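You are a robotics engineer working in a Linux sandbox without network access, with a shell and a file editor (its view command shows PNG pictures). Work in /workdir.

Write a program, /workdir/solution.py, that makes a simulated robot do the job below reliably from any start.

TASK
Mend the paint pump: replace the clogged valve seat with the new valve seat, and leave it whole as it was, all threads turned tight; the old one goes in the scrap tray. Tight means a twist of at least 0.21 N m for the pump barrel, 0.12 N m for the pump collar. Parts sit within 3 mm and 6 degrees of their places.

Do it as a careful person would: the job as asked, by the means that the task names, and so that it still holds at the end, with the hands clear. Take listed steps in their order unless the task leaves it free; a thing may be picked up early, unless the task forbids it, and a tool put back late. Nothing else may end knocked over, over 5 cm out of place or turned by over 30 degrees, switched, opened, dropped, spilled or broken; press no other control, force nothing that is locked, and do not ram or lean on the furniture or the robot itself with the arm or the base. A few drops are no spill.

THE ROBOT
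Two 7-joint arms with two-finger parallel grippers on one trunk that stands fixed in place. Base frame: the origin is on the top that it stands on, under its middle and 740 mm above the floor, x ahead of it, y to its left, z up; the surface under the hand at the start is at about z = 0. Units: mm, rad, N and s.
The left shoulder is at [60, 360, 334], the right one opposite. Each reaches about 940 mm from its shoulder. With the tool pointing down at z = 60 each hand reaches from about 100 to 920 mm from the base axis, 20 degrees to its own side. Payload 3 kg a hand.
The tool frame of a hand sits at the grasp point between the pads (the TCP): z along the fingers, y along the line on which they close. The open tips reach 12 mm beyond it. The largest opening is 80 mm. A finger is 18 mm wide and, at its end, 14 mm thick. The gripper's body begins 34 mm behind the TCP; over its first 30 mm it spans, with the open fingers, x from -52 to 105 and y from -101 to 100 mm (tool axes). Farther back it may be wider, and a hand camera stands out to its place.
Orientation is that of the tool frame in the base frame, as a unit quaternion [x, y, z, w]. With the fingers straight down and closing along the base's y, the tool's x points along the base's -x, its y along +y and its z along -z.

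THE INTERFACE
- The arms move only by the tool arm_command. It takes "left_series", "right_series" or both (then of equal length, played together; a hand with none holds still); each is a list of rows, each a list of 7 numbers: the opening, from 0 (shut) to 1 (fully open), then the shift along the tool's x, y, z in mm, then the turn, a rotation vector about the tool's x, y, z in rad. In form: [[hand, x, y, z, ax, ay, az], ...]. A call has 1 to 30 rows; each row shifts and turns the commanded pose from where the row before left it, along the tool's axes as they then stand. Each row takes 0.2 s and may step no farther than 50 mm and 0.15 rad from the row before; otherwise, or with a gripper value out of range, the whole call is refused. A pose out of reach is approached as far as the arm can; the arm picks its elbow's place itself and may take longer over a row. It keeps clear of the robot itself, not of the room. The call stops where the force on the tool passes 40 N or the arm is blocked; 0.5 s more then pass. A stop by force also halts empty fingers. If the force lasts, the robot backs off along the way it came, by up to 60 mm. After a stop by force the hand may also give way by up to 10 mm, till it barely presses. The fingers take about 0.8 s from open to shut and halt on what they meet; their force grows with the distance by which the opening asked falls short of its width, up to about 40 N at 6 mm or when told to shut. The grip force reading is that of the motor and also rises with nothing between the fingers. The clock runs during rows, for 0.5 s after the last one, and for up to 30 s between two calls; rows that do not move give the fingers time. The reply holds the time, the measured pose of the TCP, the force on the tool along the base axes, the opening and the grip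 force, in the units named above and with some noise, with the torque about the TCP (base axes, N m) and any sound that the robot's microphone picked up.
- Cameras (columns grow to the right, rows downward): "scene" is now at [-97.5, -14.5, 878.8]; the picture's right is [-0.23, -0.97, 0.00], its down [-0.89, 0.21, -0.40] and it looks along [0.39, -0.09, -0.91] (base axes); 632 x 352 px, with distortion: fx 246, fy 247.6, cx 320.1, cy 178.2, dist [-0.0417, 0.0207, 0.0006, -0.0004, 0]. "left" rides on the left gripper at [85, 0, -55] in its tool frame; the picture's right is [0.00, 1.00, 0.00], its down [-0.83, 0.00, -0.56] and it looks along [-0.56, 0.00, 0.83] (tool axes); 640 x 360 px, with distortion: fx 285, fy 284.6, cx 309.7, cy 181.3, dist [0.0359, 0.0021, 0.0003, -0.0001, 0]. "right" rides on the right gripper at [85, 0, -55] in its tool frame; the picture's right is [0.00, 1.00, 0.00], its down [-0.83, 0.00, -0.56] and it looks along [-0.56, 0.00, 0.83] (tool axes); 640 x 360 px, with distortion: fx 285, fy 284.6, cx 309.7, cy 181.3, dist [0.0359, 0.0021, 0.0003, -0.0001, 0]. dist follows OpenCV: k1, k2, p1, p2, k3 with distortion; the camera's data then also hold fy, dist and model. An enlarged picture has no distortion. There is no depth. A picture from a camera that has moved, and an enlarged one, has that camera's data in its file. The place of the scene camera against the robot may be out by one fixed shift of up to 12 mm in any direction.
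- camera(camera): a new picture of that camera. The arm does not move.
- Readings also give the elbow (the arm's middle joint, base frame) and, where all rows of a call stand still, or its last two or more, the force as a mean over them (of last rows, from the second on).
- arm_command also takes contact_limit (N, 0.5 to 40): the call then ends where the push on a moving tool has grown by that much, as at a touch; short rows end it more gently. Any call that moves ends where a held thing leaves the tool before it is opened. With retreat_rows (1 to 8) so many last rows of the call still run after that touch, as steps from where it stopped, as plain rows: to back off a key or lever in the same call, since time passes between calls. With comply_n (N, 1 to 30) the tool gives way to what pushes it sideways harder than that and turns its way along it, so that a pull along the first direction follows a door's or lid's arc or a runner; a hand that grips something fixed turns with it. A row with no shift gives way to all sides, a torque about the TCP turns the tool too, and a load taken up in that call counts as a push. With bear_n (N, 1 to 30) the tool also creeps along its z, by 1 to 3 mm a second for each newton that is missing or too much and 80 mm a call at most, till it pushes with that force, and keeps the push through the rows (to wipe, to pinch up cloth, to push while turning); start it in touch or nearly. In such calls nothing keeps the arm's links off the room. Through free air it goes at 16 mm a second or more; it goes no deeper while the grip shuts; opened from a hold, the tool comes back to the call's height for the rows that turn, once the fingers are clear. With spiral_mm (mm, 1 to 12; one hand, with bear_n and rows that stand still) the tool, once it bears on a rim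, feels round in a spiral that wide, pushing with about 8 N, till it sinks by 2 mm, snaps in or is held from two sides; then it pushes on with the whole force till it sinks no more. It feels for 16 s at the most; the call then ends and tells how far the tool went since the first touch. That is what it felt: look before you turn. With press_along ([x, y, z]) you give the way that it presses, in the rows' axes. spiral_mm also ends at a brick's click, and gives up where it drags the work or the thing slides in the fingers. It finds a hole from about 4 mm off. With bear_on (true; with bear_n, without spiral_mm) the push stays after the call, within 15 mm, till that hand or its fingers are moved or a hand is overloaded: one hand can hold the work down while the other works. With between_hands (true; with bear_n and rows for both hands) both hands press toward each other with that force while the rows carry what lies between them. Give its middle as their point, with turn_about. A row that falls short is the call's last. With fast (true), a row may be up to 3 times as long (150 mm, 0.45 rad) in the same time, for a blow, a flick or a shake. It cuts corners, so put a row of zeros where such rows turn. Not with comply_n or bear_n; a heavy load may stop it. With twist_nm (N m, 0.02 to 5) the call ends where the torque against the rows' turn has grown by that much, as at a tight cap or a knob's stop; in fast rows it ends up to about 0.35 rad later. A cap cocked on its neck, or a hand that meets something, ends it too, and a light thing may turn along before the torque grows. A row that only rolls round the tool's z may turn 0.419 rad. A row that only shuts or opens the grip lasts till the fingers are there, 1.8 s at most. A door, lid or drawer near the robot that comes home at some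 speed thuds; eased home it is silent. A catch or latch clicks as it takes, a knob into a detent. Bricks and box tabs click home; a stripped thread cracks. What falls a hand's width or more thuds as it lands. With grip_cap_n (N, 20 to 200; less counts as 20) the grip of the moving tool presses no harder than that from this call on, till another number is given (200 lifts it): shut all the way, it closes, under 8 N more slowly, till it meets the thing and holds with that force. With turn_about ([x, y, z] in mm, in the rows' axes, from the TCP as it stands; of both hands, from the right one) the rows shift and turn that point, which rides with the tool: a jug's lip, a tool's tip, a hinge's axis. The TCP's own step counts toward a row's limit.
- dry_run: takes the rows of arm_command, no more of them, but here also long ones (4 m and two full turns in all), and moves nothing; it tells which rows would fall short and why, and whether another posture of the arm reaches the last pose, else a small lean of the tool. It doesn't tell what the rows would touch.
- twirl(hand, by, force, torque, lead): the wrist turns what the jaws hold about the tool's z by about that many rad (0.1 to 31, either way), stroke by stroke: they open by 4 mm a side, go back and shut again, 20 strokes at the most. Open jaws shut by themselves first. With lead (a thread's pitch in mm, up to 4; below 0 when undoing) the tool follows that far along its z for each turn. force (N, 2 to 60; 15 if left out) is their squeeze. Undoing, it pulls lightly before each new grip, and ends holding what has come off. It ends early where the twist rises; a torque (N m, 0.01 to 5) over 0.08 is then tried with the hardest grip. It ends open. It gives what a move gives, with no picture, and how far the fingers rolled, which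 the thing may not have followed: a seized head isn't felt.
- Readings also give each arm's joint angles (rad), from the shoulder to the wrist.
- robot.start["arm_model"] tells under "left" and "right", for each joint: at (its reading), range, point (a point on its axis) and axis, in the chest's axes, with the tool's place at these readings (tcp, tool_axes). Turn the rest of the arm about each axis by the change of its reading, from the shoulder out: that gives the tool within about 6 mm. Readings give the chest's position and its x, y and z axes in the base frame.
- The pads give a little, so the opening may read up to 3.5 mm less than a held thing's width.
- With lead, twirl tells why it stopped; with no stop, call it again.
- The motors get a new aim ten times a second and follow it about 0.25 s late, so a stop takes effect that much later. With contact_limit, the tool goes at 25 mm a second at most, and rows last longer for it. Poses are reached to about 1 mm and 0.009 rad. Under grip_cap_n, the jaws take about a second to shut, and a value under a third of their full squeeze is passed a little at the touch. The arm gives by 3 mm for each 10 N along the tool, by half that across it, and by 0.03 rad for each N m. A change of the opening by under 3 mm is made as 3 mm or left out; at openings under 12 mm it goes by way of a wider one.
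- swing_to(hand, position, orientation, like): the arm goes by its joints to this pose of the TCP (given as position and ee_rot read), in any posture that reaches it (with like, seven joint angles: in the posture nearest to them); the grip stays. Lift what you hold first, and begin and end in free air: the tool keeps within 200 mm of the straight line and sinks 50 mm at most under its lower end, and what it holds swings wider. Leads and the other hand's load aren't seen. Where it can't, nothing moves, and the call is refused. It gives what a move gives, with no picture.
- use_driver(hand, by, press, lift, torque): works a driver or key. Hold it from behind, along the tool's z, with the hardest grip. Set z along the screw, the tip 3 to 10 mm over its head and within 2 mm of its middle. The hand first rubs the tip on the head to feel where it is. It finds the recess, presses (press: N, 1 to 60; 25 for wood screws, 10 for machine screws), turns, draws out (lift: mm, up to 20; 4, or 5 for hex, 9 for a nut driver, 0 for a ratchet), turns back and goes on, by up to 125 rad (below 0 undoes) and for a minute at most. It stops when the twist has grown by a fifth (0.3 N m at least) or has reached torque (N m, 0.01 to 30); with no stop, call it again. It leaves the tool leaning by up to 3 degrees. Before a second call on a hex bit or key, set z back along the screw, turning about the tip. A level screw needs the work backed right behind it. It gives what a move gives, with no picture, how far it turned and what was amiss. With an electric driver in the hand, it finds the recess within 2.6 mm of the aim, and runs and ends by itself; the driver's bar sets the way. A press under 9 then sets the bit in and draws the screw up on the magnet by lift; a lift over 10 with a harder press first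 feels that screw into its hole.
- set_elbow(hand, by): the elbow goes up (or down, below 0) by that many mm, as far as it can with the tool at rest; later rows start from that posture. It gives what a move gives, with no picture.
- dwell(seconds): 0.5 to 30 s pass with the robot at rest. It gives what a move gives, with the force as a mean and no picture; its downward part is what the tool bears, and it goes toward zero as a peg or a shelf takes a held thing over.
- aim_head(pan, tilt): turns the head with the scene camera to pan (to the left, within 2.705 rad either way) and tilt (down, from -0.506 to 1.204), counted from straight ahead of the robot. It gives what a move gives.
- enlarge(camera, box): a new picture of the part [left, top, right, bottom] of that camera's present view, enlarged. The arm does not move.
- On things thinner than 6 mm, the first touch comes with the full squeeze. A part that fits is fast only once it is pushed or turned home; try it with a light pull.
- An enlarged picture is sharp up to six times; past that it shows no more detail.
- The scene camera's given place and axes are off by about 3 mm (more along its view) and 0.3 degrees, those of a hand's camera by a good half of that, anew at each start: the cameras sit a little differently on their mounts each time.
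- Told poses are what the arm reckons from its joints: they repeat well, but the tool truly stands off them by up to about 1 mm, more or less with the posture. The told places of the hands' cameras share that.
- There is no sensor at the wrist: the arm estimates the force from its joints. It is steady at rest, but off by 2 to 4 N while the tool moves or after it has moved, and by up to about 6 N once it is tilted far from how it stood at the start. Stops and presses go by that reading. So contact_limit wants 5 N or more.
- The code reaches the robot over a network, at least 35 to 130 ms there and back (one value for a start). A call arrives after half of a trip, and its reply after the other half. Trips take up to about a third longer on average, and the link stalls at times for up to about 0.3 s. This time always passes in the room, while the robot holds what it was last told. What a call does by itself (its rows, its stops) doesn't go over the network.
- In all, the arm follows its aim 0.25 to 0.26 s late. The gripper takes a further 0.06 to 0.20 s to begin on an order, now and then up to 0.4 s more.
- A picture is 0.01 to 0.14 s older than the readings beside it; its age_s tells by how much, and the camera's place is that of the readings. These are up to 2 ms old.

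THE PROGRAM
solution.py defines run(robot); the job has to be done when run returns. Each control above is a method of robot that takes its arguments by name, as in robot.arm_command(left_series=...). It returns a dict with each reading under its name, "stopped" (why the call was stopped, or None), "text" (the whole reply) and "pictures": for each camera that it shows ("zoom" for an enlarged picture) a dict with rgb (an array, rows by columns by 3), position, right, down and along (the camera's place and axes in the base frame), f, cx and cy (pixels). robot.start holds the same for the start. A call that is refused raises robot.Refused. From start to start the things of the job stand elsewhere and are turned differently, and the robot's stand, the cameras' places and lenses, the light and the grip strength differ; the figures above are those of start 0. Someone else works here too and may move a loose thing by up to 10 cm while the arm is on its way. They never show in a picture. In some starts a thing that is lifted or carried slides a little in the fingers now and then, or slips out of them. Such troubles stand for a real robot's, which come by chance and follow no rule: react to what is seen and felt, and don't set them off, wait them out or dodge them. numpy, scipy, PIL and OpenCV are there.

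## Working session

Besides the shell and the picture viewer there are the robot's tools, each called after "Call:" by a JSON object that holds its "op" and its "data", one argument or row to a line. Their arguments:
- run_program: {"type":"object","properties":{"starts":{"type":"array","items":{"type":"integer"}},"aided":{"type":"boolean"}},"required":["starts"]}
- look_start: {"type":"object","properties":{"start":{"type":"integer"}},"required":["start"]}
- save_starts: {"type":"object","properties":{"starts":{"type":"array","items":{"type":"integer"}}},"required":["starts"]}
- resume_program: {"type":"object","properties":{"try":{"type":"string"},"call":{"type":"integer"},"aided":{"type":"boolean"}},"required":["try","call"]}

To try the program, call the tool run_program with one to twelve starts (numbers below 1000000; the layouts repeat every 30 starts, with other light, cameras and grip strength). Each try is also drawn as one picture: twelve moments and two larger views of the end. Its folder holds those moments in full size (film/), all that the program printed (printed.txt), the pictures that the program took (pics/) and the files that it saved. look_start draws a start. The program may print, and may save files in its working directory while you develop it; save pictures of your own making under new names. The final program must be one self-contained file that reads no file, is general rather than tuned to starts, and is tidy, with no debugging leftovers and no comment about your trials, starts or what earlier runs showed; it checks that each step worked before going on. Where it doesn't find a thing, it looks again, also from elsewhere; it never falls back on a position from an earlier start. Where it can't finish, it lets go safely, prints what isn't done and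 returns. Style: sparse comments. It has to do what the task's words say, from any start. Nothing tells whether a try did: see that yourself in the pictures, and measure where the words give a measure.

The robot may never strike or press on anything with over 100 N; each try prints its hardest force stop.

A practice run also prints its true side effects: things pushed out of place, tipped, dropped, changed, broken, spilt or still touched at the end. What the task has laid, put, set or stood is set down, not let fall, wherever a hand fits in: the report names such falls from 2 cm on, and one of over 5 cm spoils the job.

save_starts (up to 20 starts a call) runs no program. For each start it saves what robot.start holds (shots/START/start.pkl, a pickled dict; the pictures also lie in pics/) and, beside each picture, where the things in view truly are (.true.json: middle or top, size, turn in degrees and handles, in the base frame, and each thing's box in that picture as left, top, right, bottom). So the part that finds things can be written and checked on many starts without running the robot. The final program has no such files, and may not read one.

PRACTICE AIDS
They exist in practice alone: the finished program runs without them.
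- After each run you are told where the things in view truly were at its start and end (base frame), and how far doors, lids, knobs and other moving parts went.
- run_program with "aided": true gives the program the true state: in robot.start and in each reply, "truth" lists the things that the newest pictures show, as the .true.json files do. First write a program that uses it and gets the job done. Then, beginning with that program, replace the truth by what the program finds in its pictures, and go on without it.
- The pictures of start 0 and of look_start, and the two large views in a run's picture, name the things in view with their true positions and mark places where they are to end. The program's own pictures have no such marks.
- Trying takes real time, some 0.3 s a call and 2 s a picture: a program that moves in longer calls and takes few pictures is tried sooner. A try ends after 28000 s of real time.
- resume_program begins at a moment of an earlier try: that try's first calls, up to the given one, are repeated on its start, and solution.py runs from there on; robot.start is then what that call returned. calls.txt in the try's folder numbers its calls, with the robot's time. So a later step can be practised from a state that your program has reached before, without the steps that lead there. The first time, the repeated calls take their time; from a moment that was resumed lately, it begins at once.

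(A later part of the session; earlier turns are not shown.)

```bash
cd /workdir && sed -n 1,430p dev/p7_job.py
```

```text
SIDEWAYS = np.radians(65)
UNDER_COLLAR, CAP = 67.0, SUNK + HEAD.height


def in_hand(body, p, axes):
    return Body(body.solid, (body.foot - p) @ axes, axes.T @ body.axes)


def in_room(held, p, axes):
    return Body(held.solid, p + axes @ held.foot, axes @ held.axes)


def upright_tilt(held):
    """The tool's tilt at which a held body stands upright."""
    return float(np.arctan2(held.axes[0, 2], -held.axes[2, 2]))


def carry_pose(held, point, side, tilt=None):
    """The pose in which a held body rests on a point; upright unless the tool's tilt is given."""
    tilt = upright_tilt(held) if tilt is None else tilt
    body = in_room(held, np.zeros(3), tool_down(side, tilt))
    return pose_at(point - (body.foot if body.upright() else at_height(body.middle(), body.skin()[:, 2].min())),
                   side, tilt)


def top_grip(body, band, floor, side, tilt, ground):
    """The pose with most of the band on the pads, the fingers above the ground and the body's height `floor`."""
    axes = tool_down(side, tilt)
    places = body.at(np.mean(band)) - grid((-9, 9.1, 0.5), (0, 1), (0, 12, 0.25)) @ axes.T
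    tips = places[:, None] + np.array([(9, 0, 12), (-9, 0, 12), (10, 0, -34), (-10, 0, -34)]) @ axes.T
    free = (tips[..., 2] > ground + 1.5).all(1) & ((tips - body.foot) @ body.axes[:, 2] > floor).all(1)
    held = (np.array([body.at(h) for h in np.linspace(*band, 9)]) - places[:, None]) @ axes
    inside = np.minimum(np.maximum(9 - np.abs(held[..., 0]), 0), np.maximum(12 - held[..., 2], 0)).mean(1)
    inside = free * (inside - 0.01 * np.abs(held[:, 4, 0]))
    return pose_at(places[inside.argmax()], side, tilt) if inside.max() > 1.6 else None


def side_grip(point, side, back=0.0, tilt=SIDEWAYS):
    """The pose that takes the barrel at a point of its axis, or stands `back` from there."""
    return backed(pose_at(point + back * toward(side), side, tilt), 3)


class Hands(Workplace):
    """Picking up, carrying and setting down."""

    def __init__(self, robot):
        super().__init__(robot)
        self.hand, self.held, self.carried = None, None, []

    def load(self):
        return in_room(self.held, self.hand.p, self.hand.axes)

    def riders(self, part):
        spring, cage = self.spring.body, self.cage.body
        on_cage = spring and cage and cage.upright() and norm(spring.foot - cage.at(27)) < 5
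        return [self.spring] if part is self.cage and on_cage else []

    @staticmethod
    def clearance(arm, width, poses, obstacles):
        """Room for the hand; the finger tips may come closer to things than the rest of it."""
        hull = arm.hull(width + 14)
        tips = hull[:, 2] > -14
        points = hull[tips] @ tool_down(*poses[-1][3:]).T + poses[-1][:3]
        gap = min(o.gap(points).min() for o in obstacles)
        return gap - 1 if gap < -1 else min(arm.room(poses, hull[~tips], obstacles) - 4, 12 if gap > 0.3 else gap - 1)

    def puts(self, arm, held, width, tilt, spots, obstacles, least=0.0):
        """Ways to bring a held body to one of the spots (a merit and a point), with the tool at a tilt."""
        for (merit, point), side in product(spots, SIDES):
            pose = carry_pose(held, point, side, tilt)
            room = self.clearance(arm, width, [backed(pose, 45), shifted(pose, UP * 45), pose], obstacles)
            if room > least:
                yield room + merit - abs(wrap(side - arm.pose[3])), point, side

    def grips(self, part, tilt, rest):
        """Grips with the tool at a tilt: the pose, the part's width there, and the tilt that leaves it at `rest`."""
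        body, change = part.body, lean(part.body.axes) - rest
        heading, ground = bearing(body.axes[:, 2]), body.skin()[:, 2].min()
        band, floor = part.band, part.band[0]
        if not body.upright():
            band, floor = np.array([0.3, 0.7]) * part.solid.height, 1.5 if rest < 0.4 else -np.inf
        if np.sin(lean(body.axes)) < 0.1:
            ways = product(SIDES, (1, -1) if change > 0.1 else (0,))
        elif change > 0.1:
            ways = ((heading + np.pi, 1), (heading, -1))
        else:
            ways = product(heading + SIDES[::2], (0,))
        for side, sense in ways:
            pose = top_grip(body, band, floor, side, tilt, ground)
            if pose is not None:
                width = part.width if body.upright() else np.ptp(body.skin() @ toward(side + np.pi / 2))
                yield pose, width, tilt + sense * change

    def grasps(self, part, spots, rest):
        """The ways to take a part that also let it be put on one of the spots, the best first."""
        riders, options = self.riders(part), []
        others = [thing for thing in self.things(part, *riders) if thing is not self.tub]
        height = part.solid.height + 22 * len(riders) + 22
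        for tilt in (0.0,) if riders else (0, 0.15, -0.15, 0.3, -0.3, 0.45, -0.45, -0.53, 0.6, 0.72, 0.82, 0.93):
            if sum(o[0] > 10 - 12 * abs(tilt) for o in options) > 1:
                break
            for arm in self.arms:
                obstacles, can_put = self.obstacles(arm, part, *riders), {}
                for pose, width, last_tilt in self.grips(part, tilt, rest):
                    hover = shifted(pose, UP * height) if part.fitted else backed(pose, height)
                    room = self.clearance(arm, width, [hover, pose], obstacles)
                    if room > 0 and last_tilt not in can_put:
                        held = in_hand(part.body, pose[:3], tool_down(*pose[3:]))
                        can_put[last_tilt] = any(self.puts(arm, held, width, last_tilt, spots, obstacles))
                    if room > 0 and can_put[last_tilt]:
                        eye = hover[:3] + tool_down(*hover[3:]) @ arm.camera.frame.eye
                        hidden = np.any([thing.hides(part.body.skin(), eye) for thing in others], 0).mean()
                        turning = abs(wrap(pose[3] - arm.pose[3])) if norm(arm.p - arm.rest[:3]) > 20 else 3
                        askew = abs(np.prod(part.body.axes[:, 2] @ turn(UP * pose[3])[:, :2]))
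                        merit = room - 12 * abs(tilt) - turning - 12 * hidden * (not part.fitted) - 30 * askew
                        options.append((merit, arm, pose, hover, width, last_tilt))
        return [o[1:] for o in best_first(options)]

    def take(self, part, spots, rest=0.0):
        """Pick a part up; gives the tool's tilt for setting it down, or None if it cannot be reached."""
        for arm, pose, hover, width, last_tilt in self.grasps(part, spots, rest)[:8]:
            if self.reach(arm, hover):
                break
        else:
            return None
        LOG('PLAN', part.name[:3], arm.name[0], np.degrees([*pose[3:], last_tilt]).round())  # debug
        arm.open(width + 14)
        LOG.tag = 'take ' + part.name  # debug
        parts, planned = [part, *self.riders(part)], part.body.foot
        view = self.look(arm, part.body.at(8), 42)
        if part.fitted:
            self.sight_tub(view)
        found = self.follow(view, parts, 2 if part.fitted else 12 if part.colour else 4)
        LOG('take', part.name, part.body.middle(), found, LOG.part(part))  # debug
        pose, hover = (shifted(p, part.body.foot - planned) for p in (pose, hover))
        if found and norm(part.body.foot - planned) < 6 and not arm.move(hover, pose, step=5, contact_limit=12):
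            arm.settle(pose)
            if part.width - 3 < arm.shut() < width + 3:
                LOG.tag = 'gripped ' + part.name; before = part.body.foot  # debug
                self.follow(self.look(arm, part.body.at(10), 30), parts, 2.5)
                LOG('   gripped', (part.body.foot - before) @ arm.axes, arm.width)  # debug
                self.lift(arm, parts, (hover - pose)[:3])
                return last_tilt
        for p in parts:
            p.forget()
        raise Failed(f'the {part.name} is not where it was')

    @staticmethod
    def follow(view, parts, radius):
        """Correct the place of a part, and of what rides on it; False if it is not there."""
        body, score = place(view, parts[0].body, radius)
        shift, found = body.foot - parts[0].body.foot, score > (0.35 if parts[0].colour else 0.22)
        LOG('   follow', shift, round(score, 2))  # debug
        for part in parts if found else ():
            part.body = part.body.moved(shift)
        return found

    def lift(self, arm, parts, way):
        self.hand, self.held, self.carried = arm, in_hand(parts[0].body, arm.p, arm.axes), parts
        arm.load = np.vstack([in_hand(p.body, arm.p, arm.axes).skin() for p in parts])
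        arm.held_width = arm.width
        for part in parts:
            part.forget()
        if arm.nudge(12 * unit(way)) or arm.nudge(way - 12 * unit(way), 12):
            raise Failed(f'the {parts[0].name} does not lift')

    def sight_held(self, view):
        """Find whether the part has slid or swung in the fingers."""
        arm, part, known = self.hand, self.carried[0], self.load()
        view.blockers += [Body(p.solid, known.at(p.level - part.level), known.axes) for p in self.carried[1:]]
        across, ahead, waist = arm.axes[:, 1], np.cross(arm.axes[:, 1], UP), np.mean(part.band)
        shifts = grid((-1.5, 1.6, 0.5), (-np.ptp(part.band) - 2, 1, 0.5)) @ [ahead, UP]
        tries = []
        for tilt in np.arange(-0.3, 0.31, 0.06):
            body = known.moved([0, 0, 0], across * tilt, waist)
            scores = view.match(body, shifts, 0.4) - 0.03 * np.abs(shifts @ ahead) - 0.2 * abs(tilt)
            tries.append((scores.max(), body.moved(shifts[scores.argmax()])))
        found = [(view.match(known)[0] + 0.12, known)]
        for bonus, first in ((0.05, known), (0, max(tries, key=lambda t: t[0])[1])):
            def posed(x):
                return first.moved(x[:3] @ [ahead, UP, across], across * x[3], waist)

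            body = posed(fit(lambda x: [(view, posed(x))], [0.2, 1.5, 0.2, 0.03], (1.0, 0.7, 0.5, 0.35, 0.3)))
            found.append((view.match(body)[0] + bonus, body))
        body = max(found, key=lambda t: t[0])[1]
        LOG('   held', part.name, (body.foot - known.foot) @ np.c_[ahead, across, UP], 'tilt', round(np.degrees(upright_tilt(in_hand(body, arm.p, arm.axes)) - upright_tilt(self.held)), 1), np.array([f[0] for f in found]))  # debug
        self.held = in_hand(body, arm.p, arm.axes)
        view.blockers.append(body)

    def carry(self, spots, height, tilt):
        """Bring what is held over the best of the spots; gives that point, and the side and tilt for the tool."""
        arm = self.hand
        options = self.puts(arm, self.held, arm.width, tilt, spots, self.obstacles(arm), -2)
        for _, point, side in best_first(options)[:8]:
            if self.reach(arm, carry_pose(self.held, point + UP * height, side, tilt)):
                if lean(self.load().axes) < 0.1 and abs(tilt) < 0.85:
                    LOG.tag = 'carried ' + self.carried[0].name  # debug
                    self.sight_held(self.look(arm, self.load().at(8), 34))
                    tilt = upright_tilt(self.held)
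                return point, side, tilt
        raise Failed(f'there is no room to set the {self.carried[0].name} down')

    def lower(self, level, past, force):
        """Go straight down to a touch, `past` the level at most; gives how far above it the load ends."""
        def above():
            return self.load().skin()[:, 2].min() - level

        for _ in range(4):
            before = above()
            touched = self.hand.nudge(-UP * (before + past), 1.5, contact_limit=force)
            if not touched or above() < 1.8 or before - above() < 1.5:
                break
        return above()

    def release(self, body, way):
        arm, part = self.hand, self.carried[0]
        for p in self.carried:
            p.body = Body(p.solid, body.at(p.level - part.level), body.axes)
        self.hand = None
        arm.open(arm.width + 14.5)
        arm.nudge(way * (part.solid.height + 22 * len(self.carried)), 10)

    def touch_down(self, point, side, tilt):
        """Lower what is held on to a point under it; gives its pose there."""
        self.hand.move(carry_pose(self.held, point + UP * 15, side, tilt), step=5, contact_limit=9)
        above = self.lower(point[2], 28, 5)
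        LOG('set down', self.carried[0].name, round(above, 1))  # debug
        if not -26 < above < 13:
            raise Failed(f'the {self.carried[0].name} does not meet the ground where it should')
        body = self.load().moved(-UP * above)
        return Body(body.solid, at_height(body.foot, point[2])) if body.upright() else body

    def land(self, *way):
        self.release(self.touch_down(*way), -self.hand.axes[:, 2])

    def set_down(self, part, spots, rest=0.0):
        """Move a part to one of the spots; False if it cannot be reached."""
        tilt = self.take(part, spots, rest)
        if tilt is not None:
            self.land(*self.carry(spots, 40, tilt))
        return tilt is not None

    def neck_grips(self, foot):
        """The arms and sides from which the tub can be held by its neck when it stands there."""
        start, grips = self.tub.foot, []
        self.set_tub(foot)
        for arm, side in product(self.arms, SIDES[::2]):
            poses = [pose_at(self.tub.at(NECK + up), side) for up in (50, 3)]
            if self.clearance(arm, 31, poses, self.obstacles(arm)) > -3:
                grips.append((arm, side))
        self.set_tub(start)
        return grips

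    def move_tub(self, foot):
        """Lift the tub just off the table and stand it elsewhere; False if that cannot be done."""
        wall = np.vstack([Body(POT, f).skin() for f in np.linspace(self.tub.foot, foot, 7)[1:]])
        if any(t.gap(wall).min() < 2.5 for t in self.things() if getattr(t, 'solid', None) not in (TUB, POT)):
            return False
        there = self.neck_grips(foot)
        for arm, side in self.neck_grips(self.tub.foot) if there else ():
            if (arm, side) in there and self.reach(arm, pose_at(self.tub.at(NECK + 50), side)):
                break
        else:
            return False
        LOG('PLAN tub', arm.name[0], (foot - self.tub.foot)[:2].round()); LOG.tag = 'tub'  # debug
        arm.open(45)
        self.sight_tub(self.look(arm, self.tub.at(NECK), 45))
        pose, way = pose_at(self.tub.at(NECK + 2), side), foot - self.tub.foot
        arm.go(pose, step=5)
        arm.settle(pose, 0.6)
        if abs(arm.shut() - 30) < 4:
            self.tub_aside = True
            arm.move(*(shifted(pose, shift) for shift in (UP * 18, UP * 18 + way, way)), step=4)
        arm.open(45)
        self.set_tub(at_height(arm.p, 0))
        arm.nudge(UP * 45, 10)
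        self.sight_tub(self.look(arm, self.tub.at(NECK), 45))
        return True

    def make_room(self, part):
        """Take the tub away from a part that no hand gets at."""
        def apart(foot):
            return min(np.linalg.norm((part.body.skin() - foot)[:, :2], axis=1).min(), 190)

        if part.body.foot[2] < 60 and apart(self.tub.foot) < 190:
            if self.cage.fitted:
                self.set_aside(self.cage)
            places = [(apart(self.tub_place + way) - 0.2 * norm(way), self.tub_place + way) for way in disc(150, 25)]
            any(self.move_tub(foot) for _, foot in best_first(places) if apart(foot) > apart(self.tub.foot) + 15)

    def give_up_on(self, part, deed):
        """Prepare another attempt, with more room and a fresh look."""
        self.make_room(part)
        part.forget()
        raise Failed(f'the {part.name} cannot be {deed}')

    def return_tub(self):
        """Clear the table round the tub's place, and bring the tub back there."""
        for part, step in product(self.parts[2:], (self.stand_up, self.set_aside)):
            middle = part.body.middle()
            if middle[2] < 60 and norm(middle - self.tub_place) < 190 and not self.in_tray(middle):
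                step(part)
        if self.cage.fitted:
            self.set_aside(self.cage)
        if not self.move_tub(self.tub_place):
            raise Failed('the tub cannot be put back')
        self.tub_aside = False

    def stand_up(self, part):
        """Put a fallen part on its foot; where one grip will not do, turn it part of the way or move it first."""
        for _ in range(5):
            slant = lean(part.body.axes)
            if slant < 0.1:
                return
            aims = [(rest, self.lid_spots() + self.table_spots()) for rest in (0.0, 0.15)]
            rests = [t + 0.25 for t in part.tilts[1:] if t < slant - 0.5] + [slant - 1.15] * (slant > 2.5)
            aims += product(rests, [self.table_spots()])
            if not any(self.set_down(part, spots, rest) for rest, spots in aims + [(slant, self.table_spots())]):
                break
            part.forget()
            self.search(part)
        self.give_up_on(part, 'stood up')

    def set_aside(self, part):
        if not self.set_down(part, self.lid_spots()) and not self.set_down(part, self.table_spots()):
            self.give_up_on(part, 'reached')

    def fetch(self, part, point, height):
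        """Bring a part over a point, by way of the lid if no hand can do that in one go."""
        spots = [(0.0, point)]
        tilt = self.take(part, spots, lean(part.body.axes))
        if tilt is None:
            self.stand_up(part)
            self.set_aside(part)
            tilt = self.take(part, spots)
        if tilt is None:
            raise Failed(f'the {part.name} cannot be brought to its place')
        return self.carry(spots, height, tilt)

    def scrap(self, part):
        point, side, tilt = self.fetch(part, at_height(self.tray[0], TRAY_FLOOR), 40)
        LOG.tag = 'tray'  # debug
        arm = self.hand
        view, floor = self.look(arm, point, 60), point + disc(40, 4)
        view.blockers.append(self.load())
        red = view.sample(view.mask(RED), floor)[view.sees(floor)]
        LOG('   tray', len(red), red.mean())  # debug
        if red.sum() < 0.8 * len(red):
            raise Failed('the scrap tray is not where it was')
        self.land(point, side, tilt)
        LOG.tag = 'scrapped'  # debug
        if not self.follow(self.look(arm, part.body.middle(), 40), [part], 8):
            part.forget()
            raise Failed(f'the {part.name} did not stay where it was put')

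    def insert(self, part):
        self.stand_up(part)
        entry = self.stack_top()
        _, side, _ = self.fetch(part, self.tub.at(part.level), entry - part.level + 28)
        arm, parts = self.hand, self.carried
        for aside in (0, 0, 1, -1, 1j, -1j, 2, -2):
            arm.go(carry_pose(self.held, self.tub.at(entry + 4), side), step=8)
            LOG.tag = 'over ' + part.name  # debug
            view = self.look(arm, self.tub.at((entry + 150) / 2), 42)
            self.sight_held(view)
            self.sight_tub(view)
            aim = self.tub.at(entry + 2) + 0.8 * turn(UP * side) @ [aside.real, aside.imag, 0]
            arm.settle(carry_pose(self.held, aim, side), 0.35, self.held.foot)
            above = self.lower(part.level, 3, 7)
            LOG('insert', part.name, round(above, 1), self.load().foot - self.tub.foot)  # debug
            if above < 2.5:
                break
            arm.nudge(UP * (entry + 8 - part.level - above), 3)
        else:
            raise Failed(f'the {part.name} does not go into its place')
        self.release(self.home(part), UP)
        self.fit_in(*parts)
        LOG.tag = 'after ' + part.name  # debug
        view = self.look(arm, parts[-1].body.at(3), 48)
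        self.sight_tub(view)
        self.sight_stack(view, parts)
        if not all(p.fitted for p in parts):
            raise Failed(f'the {part.name} does not sit right')


class Job(Hands):
    """The work on the barrel, and the order of it all."""

    def __init__(self, robot):
        super().__init__(robot)
        self.wrench, self.last, self.span = None, 0.0, 0.0
        self.rise, self.tight, self.cap = 0.0, False, None

    def plan_strokes(self):
        """Choose the arm, and the widest arc round the pump that its hand can sweep."""
        options, point, step = [], self.tub.at(BOSS + UNDER_COLLAR), np.radians(10)
        points = [point] + [at_height(self.tub_place, point[2])] * (norm(self.tub.foot - self.tub_place) > 10)
        for arm, last in product(self.arms, np.arange(36) * TAU / 36):
            hull, obstacles = arm.hull(58), self.obstacles(arm, *self.parts)
            ways = [side_grip(p + UP * up, last, back) for p in points
                    for up, back in ((90, 0), (90, 75), (0, 75), (0, 0))]
            if arm.room(ways, hull, obstacles, 0.2) < 14:
                continue
            joints, count = arm.solve(ways[-1]), 0
            while count < 15:
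                poses = [side_grip(p, last - step * (count + 1)) for p in points]
                if arm.room(poses, hull, obstacles, 0.25, joints) < 14:
                    break
                joints, count = arm.solve(poses[0], joints), count + 1
            under_nozzle = abs(wrap(last - self.first_nozzle)) < 1.5
            merit = count / (1 + 2 * under_nozzle) - 0.002 * norm(point + 200 * toward(last) - arm.base)
            options.append((merit, arm, last, step * count))
        self.wrench, self.last, self.span = max(options, key=lambda o: o[0], default=[0] * 4)[1:]
        if self.span < 0.5:
            raise Failed('there is no room to turn the barrel')
        LOG('PLAN strokes', self.wrench.name[0], np.degrees([self.last, self.span]).round())  # debug

    def at_barrel(self, rise=0.0, back=75.0):
        return side_grip(self.tub.at(BOSS + UNDER_COLLAR + rise), self.last, back)

    def orbit(self, pose, angle, pitch=0.0):
        """Poses that swing the given one round the pump's axis; slowly if they follow the thread."""
        spoke = pose[:3] - self.tub.foot
        return [pose_at(self.tub.at(pitch * a / TAU) + turn(UP * a) @ spoke, pose[3] + a, pose[4])
                for a in np.linspace(0, angle, int(np.ceil(abs(angle) / (0.092 if pitch else 0.135))) + 1)]

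    def sight_barrel(self):
        """How far the barrel stands above its seat, and how far the tub has turned. The head goes with the tub."""
        LOG.tag = 'barrel'  # debug
```

```bash
cd /workdir && sed -n 430,860p dev/p7_job.py
```

```text
        LOG.tag = 'barrel'  # debug
        view = self.look(self.wrench, self.tub.at(185), 75)
        self.sight_tub(view, 15)
        barrel, score = on_axis(view, self.home(self.barrel), np.arange(-1, 16, 0.5), 0.2)
        LOG('   barrel', barrel.foot - self.tub.at(BOSS), round(score, 2), LOG.truth('pump barrel', 'pump collar', 'pump head'))  # debug
        if score < 0.4:
            raise Failed('the barrel is not on the tub')
        along = self.sight_yaw(view)
        self.nozzle += along
        return barrel.foot[2] - BOSS, along

    def approach_barrel(self):
        self.travel(self.wrench, self.at_barrel())
        self.wrench.open(58)
        seen, _ = self.sight_barrel()
        if abs(seen - self.rise) > 1.5:
            self.rise = max(seen, 0)

    def wind(self, angle, press):
        """Grip the barrel and turn it, with the hand aimed `press` mm low so that the tub holds on the table.

        On the way the hand draws the tub toward its place.
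        """
        arm = self.wrench
        way = self.orbit(self.at_barrel(self.rise, 0), -max(angle, 0))
        arm.go(self.at_barrel(self.rise), *way, step=20)
        arm.settle(way[-1], 0.6)
        before = arm.p
        if not 34 < arm.shut() < 46:
            raise Failed('the barrel is not between the fingers')
        give, draw = at_height(arm.p - before, 0), self.tub_place - self.tub.foot
        draw *= min(0.6, 0.4 * abs(angle)) * 6 / max(6, norm(draw))
        way = self.orbit(shifted(way[-1], -UP * press), angle, PITCH)
        LOG('   give', give[:2], 'draw', draw[:2])  # debug
        arm.go(*(shifted(pose, 2 * give + k * draw) for pose, k in zip(way, np.linspace(0, 1, len(way)))), step=3)

    def let_off(self, angle):
        """Let go after a turn, stand off and look; gives the angle by which the tub went along."""
        arm = self.wrench
        LOG('   twist', arm.torque[2], arm.force)  # debug
        arm.open(58)
        self.set_tub(at_height(backed(arm.pose, -3), 0))
        way = self.orbit(arm.pose, -min(angle, 0))
        arm.go(*way, shifted(way[-1], 75 * toward(self.last)), self.at_barrel(), step=20)
        seen, along = self.sight_barrel()
        self.rise = np.clip(0.7 * (self.rise + PITCH * (angle - along) / TAU) + 0.3 * seen, 0, THREAD + 0.5)
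        LOG('stroke', np.degrees([angle, along, self.yaw]).round(1), 'rise', round(self.rise, 2), round(seen, 2))  # debug
        return along

    def stroke(self, angle, press):
        self.wind(angle, press)
        return self.let_off(angle)

    def unscrew(self):
        """Undo the barrel, and keep hold of it."""
        arm, self.tight = self.wrench, False
        self.approach_barrel()
        stuck = self.rise < 1.5
        for _ in range(int(6 * TAU / self.span)):
            if stuck:
                stuck = self.stroke(0.45, 2.7) > 0.2
            elif self.rise + PITCH * self.span / TAU < THREAD + 0.4:
                stuck = self.stroke(self.span, 0.8) > 0.5
            else:
                self.clear_nozzle()
                self.wind(self.span, 0.5)
                height, force = arm.p[2], arm.force[2]
                arm.nudge(UP * 3.5, 1.2)
                LOG('pull', arm.p[2] - height, arm.force[2] - force)  # debug
                if arm.p[2] - height > 2.2 and arm.force[2] - force > -6.5:
                    return
                arm.nudge(-UP * 3.5, 1.2)
                self.let_off(self.span)
        raise Failed('the barrel does not come off')

    def parking(self, arm, tilt=SIDEWAYS):
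        """Where the barrel can stand, and the side to hold it from. A level hand has room only at the lid."""
        def fits(hand, foot, side, slant):
            poses = [side_grip(foot + UP * (UNDER_COLLAR + up), side, back, slant)
                     for up, back in ((150, 0), (0, 0), (15, 75), (150, 75))]
            room = hand.room(poses, hand.hull(58), self.obstacles(hand, self.barrel, self.head), 0.25)
            return room > (22 if tilt < 1.2 else 8)

        turns = np.radians([0, 20, -20, 40, -40, 60, -60, 90, -90, 130, -130])
        sides = turns + (self.last if arm is self.wrench else arm.pose[3])
        places = product(islice(self.bare_spots(85), 60), sides)
        if tilt > 1.3:
            places = [(foot, side) for side in sides for foot in [self.tub.at(LID) + 50 * toward(side)]
                      if all(norm(p.body.middle() - foot) > 45 for p in self.parts if p.body and not p.fitted)]
        for foot, side in places:
            again = [side] if arm is self.wrench or tilt > 1.3 else self.last + turns
            if fits(arm, foot, side, tilt) and any(fits(self.wrench, foot, s, SIDEWAYS) for s in again):
                return foot, side
        raise NoRoom('there is no room to set the barrel down')

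    def sight_pump(self):
        """The held pump as the hand's camera sees it, or None. Until it slides, little but the head shows."""
        LOG.tag = 'cap'  # debug
        known, across = Body(PUMP, self.load().foot, self.load().axes), self.hand.axes[:, 1]
        view, frame = self.hand.look(known.at(CAP), 40), np.array([np.cross(across, UP), UP, across])
        shifts, tries, found = grid((-3, 9.1, 1.5), (-12, 6.1, 1.5), (-2, 2.1, 2)), [], []
        for swing in np.arange(-0.6, 0.31, 0.04):
            body = known.moved([0, 0, 0], across * swing, UNDER_COLLAR)
            scores = view.match(body, shifts @ frame, 1.0) - 0.01 * np.abs(shifts[:, 0])
            tries.append((scores.max(), body.moved(shifts[scores.argmax()] @ frame)))
        for _, first in best_first(tries)[:4]:
            def posed(x):
                return first.moved(x[:3] @ frame, across * x[3], UNDER_COLLAR)

            body = posed(fit(lambda x: [(view, posed(x))], [1, 2, 2, 0.04], (1.5, 1.2, 0.8, 0.5, 0.35)))
            found.append((view.match(body)[0], body))
        score, body = max(found, key=lambda t: t[0])
        LOG('   cap', (body.at(CAP) - known.at(CAP)) @ frame.T, round(score, 2), 'lean', round(np.degrees(lean(body.axes)), 1), LOG.truth('pump barrel', 'pump head'))  # debug
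        return in_hand(body, self.hand.p, self.hand.axes) if score > 0.5 else None

    def follow_pump(self):
        """Correct the held barrel by how its head has moved in the hand; True if that is little."""
        arm, seen = self.hand, self.sight_pump()
        if seen is None:
            return False
        moved, self.cap = arm.axes @ (seen.at(CAP) - self.cap), seen.at(CAP)
        if norm(moved) > 4:
            self.held = Body(BARREL, seen.foot, seen.axes)
            return False
        ahead = toward(arm.pose[3])
        swing = np.cross(UP, ahead) * (moved @ ahead) / (CAP - UNDER_COLLAR)
        self.held = in_hand(self.load().moved(UP * moved[2], swing, UNDER_COLLAR), arm.p, arm.axes)
        return True

    def park(self):
        arm, turned = self.hand, self.hand.pose[3]
        for _ in range(3):
            foot, side = self.parking(arm, upright_tilt(self.held))
            LOG('PLAN parking', foot.round(), np.degrees([side, upright_tilt(self.held)]).round())  # debug
            self.travel(arm, carry_pose(self.held, foot + UP * 45, side))
            if self.follow_pump():
                break
        self.set_loose_barrel(self.touch_down(foot, side, upright_tilt(self.held)))
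        self.nozzle = side + np.pi if self.nozzle is None else self.nozzle + side - turned
        self.hand = None
        arm.open(58)
        arm.go(backed(arm.pose, 80), step=15)
        LOG.tag = 'parked'  # debug
        self.sight_parked(self.look(arm, self.barrel.body.at(80), 85))

    def take_off_barrel(self):
        arm = self.wrench
        self.parking(arm)
        self.unscrew()
        self.set_loose_barrel(Body(BARREL, at_height(self.tub.foot, arm.p[2] - UNDER_COLLAR - 1.3)))
        self.cap = in_hand(self.barrel.body, arm.p, arm.axes).at(CAP)
        self.lift(arm, [self.barrel, self.head], UP * (222 - self.barrel.body.foot[2]))
        self.park()

    def barrel_grips(self):
        """Sides and tilts for the loose barrel: best is a grip that stands it up, with the nozzle coming right."""
        body = self.barrel.body
        if body.upright():
            wanted = self.last + (self.nozzle or 0) - self.first_nozzle - self.yaw
            return [(wanted + turned, SIDEWAYS) for turned in sorted(wrap(SIDES), key=abs)]
        heading = bearing(body.axes[:, 2])
        return [*product([heading + np.pi], (SIDEWAYS - lean(body.axes), -0.3, 0)), *product([heading], (0, 0.3, -0.3)),
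                (heading + np.pi, 0.3)]

    def take_barrel(self, arms):
        """Pick the loose barrel up; False if none of the arms can."""
        body = self.barrel.body
        for (side, tilt), arm in product(self.barrel_grips(), arms):
            pose = side_grip(body.at(UNDER_COLLAR), side, 0, tilt)
            ways = [backed(pose, 80), backed(pose, 40), pose]
            obstacles = self.obstacles(arm, self.barrel, self.head) + self.spout()
            if arm.room(ways, arm.hull(58), obstacles) > 4 and self.reach(arm, ways[0]):
                break
        else:
            return False
        LOG('PLAN barrel', arm.name[0], np.degrees([side, tilt]).round())  # debug
        arm.open(58)
        LOG.tag = 'parked'  # debug
        self.sight_parked(self.look(arm, body.at(80), 85))
        pose = side_grip(self.barrel.body.at(UNDER_COLLAR), side, 0, tilt)
        arm.go(backed(pose, 50), pose, step=15)
        arm.settle(pose, 0.6)
        if abs(arm.shut() - self.barrel.width) > 3:
            raise Failed('the barrel is not between the fingers')
        self.hand, self.held = arm, in_hand(self.barrel.body, arm.p, arm.axes)
        self.cap = (body.upright() and self.sight_pump() or self.held).at(CAP)
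        self.lift(arm, [self.barrel, self.head], UP * 40)
        return True

    def barrel_waits(self):
        return self.barrel.body.upright() and self.barrel.body.foot[2] < 60

    def move_barrel(self):
        """Stand the loose barrel on a free patch of the table."""
        for _ in range(4):
            if not self.take_barrel(self.arms):
                break
            self.empty_hand()
            if self.barrel.body is None:
                self.sight_parked(self.search(self.barrel))
            if self.barrel_waits():
                return
        self.give_up_on(self.barrel, 'stood on the table')

    def make_room(self, part):
        barrel, tub = (body.gap(part.body.skin()).min() for body in (self.barrel.body, Body(POT, self.tub.foot)))
        if part is not self.barrel and barrel < min(tub, 130):
            self.move_barrel()
        else:
            super().make_room(part)

    def put_on_barrel(self):
        arm = self.wrench
        self.travel(arm, self.at_barrel())
        LOG.tag = 'stack'  # debug
        view = self.look(arm, self.tub.at(165), 70)
        self.sight_tub(view, 12)
        self.sight_yaw(view)
        if not self.take_barrel([arm]):
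            self.move_barrel()
            if not self.take_barrel([arm]):
                raise Failed('the barrel cannot be brought to the tub')
        turned = arm.pose[3]
        for aside in (0, 1, -1, 1j, -1j):
            aim = self.tub.foot + 1.8 * turn(UP * self.last) @ [aside.real, aside.imag, 0]
            self.travel(arm, carry_pose(self.held, aim + UP * 228, self.last))
            if not self.follow_pump():
                raise Failed('the barrel has shifted in the fingers')
            arm.go(carry_pose(self.held, aim + UP * 208, self.last), step=8)
            arm.settle(carry_pose(self.held, aim + UP * 208, self.last), 0.4, self.held.foot)
            # Once the cage is inside, a step in the bore may need a push to get past it.
            for height, push in ((177, 5), (164, 5), (148, 25)):
                pose = carry_pose(self.held, aim + UP * height, self.last)
                if arm.move(pose, step=4, contact_limit=7) and arm.move(pose, step=2, contact_limit=push):
                    break
                arm.settle(pose, 0.4, self.held.foot)
            else:
                self.rise = THREAD + self.lower(BOSS + THREAD, 9, 6)
                LOG('barrel set on', self.rise)  # debug
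                if self.rise < THREAD + 2:
                    break
            arm.nudge(UP * (228 - self.load().foot[2]), 6)
        else:
            raise Failed('the barrel does not go over the parts')
        self.hand, self.nozzle = None, self.nozzle + self.last - turned
        self.fit_in(self.barrel, self.head)
        arm.go(*self.orbit(shifted(arm.pose, -UP), -self.span, PITCH))
        self.let_off(-self.span)

    def tighten(self):
        """Turn the barrel till the tub goes along although it is pressed down: that takes twice the twist asked."""
        self.approach_barrel()
        followed = 0.0
        for _ in range(int(5 * TAU / self.span) + 18):
            angle = np.clip((self.rise - 1.1) * TAU / PITCH, 0.3, self.span)
            along = -self.stroke(-angle, 1.7)
            followed = (followed + along) * (along > 0.03 * angle)
            if followed > max(0.05, 0.15 * angle):
                self.tight = self.rise < 1.8
                break
        if not self.tight:
            self.take_off_barrel()
            raise Failed('the barrel does not screw home')

    def turn_tub_back(self):
        """Only the tightening way leaves the thread tight, so the tub may have to go all round."""
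        self.approach_barrel()
        for _ in range(int(2 * TAU / self.span) + 4):
            self.stroke(-min(self.yaw % TAU, self.span), 0.4)
            if abs(self.yaw) < 0.2:
                return
        raise Failed('the tub does not turn back')

    def turn_head(self, angle):
        top = self.head.body.at(HEAD.height + 1)
        for arm, side in product(sorted(self.arms, key=lambda a: a is not self.wrench), self.nozzle + SIDES[::12]):
            poses = [pose_at(top, side + k * angle) for k in np.linspace(0, 1, 2 + int(abs(angle) / 0.14))]
            if (arm.room(poses, arm.hull(52), self.obstacles(arm, self.head)) > 8
                    and self.reach(arm, backed(poses[0], 40))):
                arm.open(52)
                arm.go(poses[0], step=10)
                arm.settle(poses[0])
                arm.shut()
                arm.go(*poses[1:])
                arm.open(52)
                arm.go(backed(poses[-1], 40))
                self.nozzle += angle
                return
        raise Failed('the head cannot be reached')

    def clear_nozzle(self):
        """Turn the nozzle away if it points at the hand on the barrel."""
        apart = wrap(self.nozzle - self.last)
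        if abs(apart) < 1.35:
            self.turn_head(np.copysign(1.7, apart) - apart)
            self.approach_barrel()

    def straighten_head(self):
        for _ in range(5):
            askew = self.sight_nozzle()
            if abs(askew) < 0.045:
                return
            self.turn_head(-np.clip(askew, -1.6, 1.6))
        raise Failed('the nozzle does not point as it did')

    def mend(self):
        """Do whatever is still to be done."""
        inner = (self.new, self.poppet, self.cage, self.spring)
        if not self.tub_aside:
            self.plan_strokes()
        if self.barrel.fitted and not all(part.fitted for part in inner):
            self.take_off_barrel()
        if not self.barrel.fitted and not self.barrel_waits():
            self.move_barrel()
        if self.tub_aside:
            self.return_tub()
        for part in (self.cage, self.poppet):
            if part.fitted and self.old.fitted:
                self.set_aside(part)
        if not self.scrapped():
            self.scrap(self.old)
        for part in inner:
            if not part.fitted:
                self.insert(part)
        if not self.barrel.fitted:
            self.put_on_barrel()
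        if not self.tight:
            self.tighten()
        if abs(self.yaw) > 0.4:
            self.turn_tub_back()
        self.straighten_head()
        self.withdraw(*self.arms)

    def scrapped(self):
        return bool(self.old.body) and self.in_tray(self.old.body.middle())

    def back_off(self):
        """Take the hands out of the work, with whatever is still between the fingers."""
        reply = self.robot.dwell(seconds=1.5)
        for arm in self.arms:
            arm.read(reply)
            if arm is self.hand:
                for part in self.carried:
                    part.last_seen = arm.p
                if arm.width > 8:
                    arm.held_width, foot = arm.width, self.load().foot
                    over_neck = norm((foot - self.tub.foot)[:2]) < 40
                    arm.nudge(UP * max(20, over_neck * (222 - foot[2])), 8, contact_limit=20)
                    continue
                self.hand = None
            if not arm.opening:
                arm.open(arm.width + 18)
            if arm.p[2] < 330:
                arm.nudge(-85 * arm.axes[:, 2], 10, contact_limit=20)
                arm.nudge(UP * max(330 - arm.p[2], 1), 10, contact_limit=20)

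    def lay_down_barrel(self):
        """Lay the held barrel where, and so that, the next grip can stand it up."""
        arm = self.hand
        for spot, side in product(islice(self.bare_spots(130), 0, 60, 4), SIDES[::2]):
            pose = carry_pose(self.held, spot, side, 0.0)
            body = in_room(self.held, pose[:3], tool_down(side))
            grip = side_grip(body.at(UNDER_COLLAR), bearing(body.axes[:, 2]) + np.pi, 0, SIDEWAYS - np.pi / 2)
            if (all(hand.room([backed(p, 80), p], hand.hull(58), self.obstacles(hand)) > 5
                    for hand, p in ((arm, pose), (self.wrench, grip))) and self.reach(arm, backed(pose, 40))):
                return self.land(spot, side, 0.0)
        raise Failed('there is no room to lay the barrel down')

    def empty_hand(self):
        """Set down what is held: upright if the grip allows that, else as it hangs."""
        if self.hand is None:
            return
        upright = upright_tilt(self.held)
        tilt = np.clip(upright, -0.45, 0.72)
        if self.barrel in self.carried:
            with suppress(NoRoom):
                if 0.8 < upright < 1.8:
                    return self.park()
            self.lay_down_barrel()
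        elif abs(tilt - upright) > 0.35:
            self.land(*self.carry(self.table_spots(), 40, 0.0))
        else:
            self.land(*self.carry(self.lid_spots() + self.table_spots(), 40, tilt))
        for part in self.carried:
            part.forget()

    def undone(self):
        left = [('the old seat is not in the scrap tray', not self.scrapped()),
                ('the new seat is not fitted', not self.new.fitted),
                ('the pump is not whole', not all(p.fitted for p in self.parts if p not in (self.old, self.new))),
                ('the threads are not known to be tight', not self.tight)]
        return [words for words, so in left if so]

    def run(self):
        troubles = []
        while len(troubles) < 10 and max(map(troubles.count, troubles), default=0) < 4:
            try:
                if troubles:
                    self.back_off()
                if self.painted is None:
                    self.survey()
                    self.find_furniture()
                else:
                    self.spot_tub(TUB)
                    self.find_furniture()
                    self.empty_hand()
                    self.take_stock()
                self.find_lost()
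                self.mend()
                print('Done: the new seat is fitted, the threads are tight and the old seat is in the tray.')
                return
            except Exception as trouble:
                troubles.append(str(trouble))
                LOG('TROUBLE', trouble, LOG.where())  # debug
        for step in (self.back_off, self.empty_hand, lambda: self.withdraw(*self.arms)):
            with suppress(Exception):
                step()
        print('Not done:', '; '.join([troubles[-1], *self.undone()]))


def run(robot):
    Job(robot).run()
```

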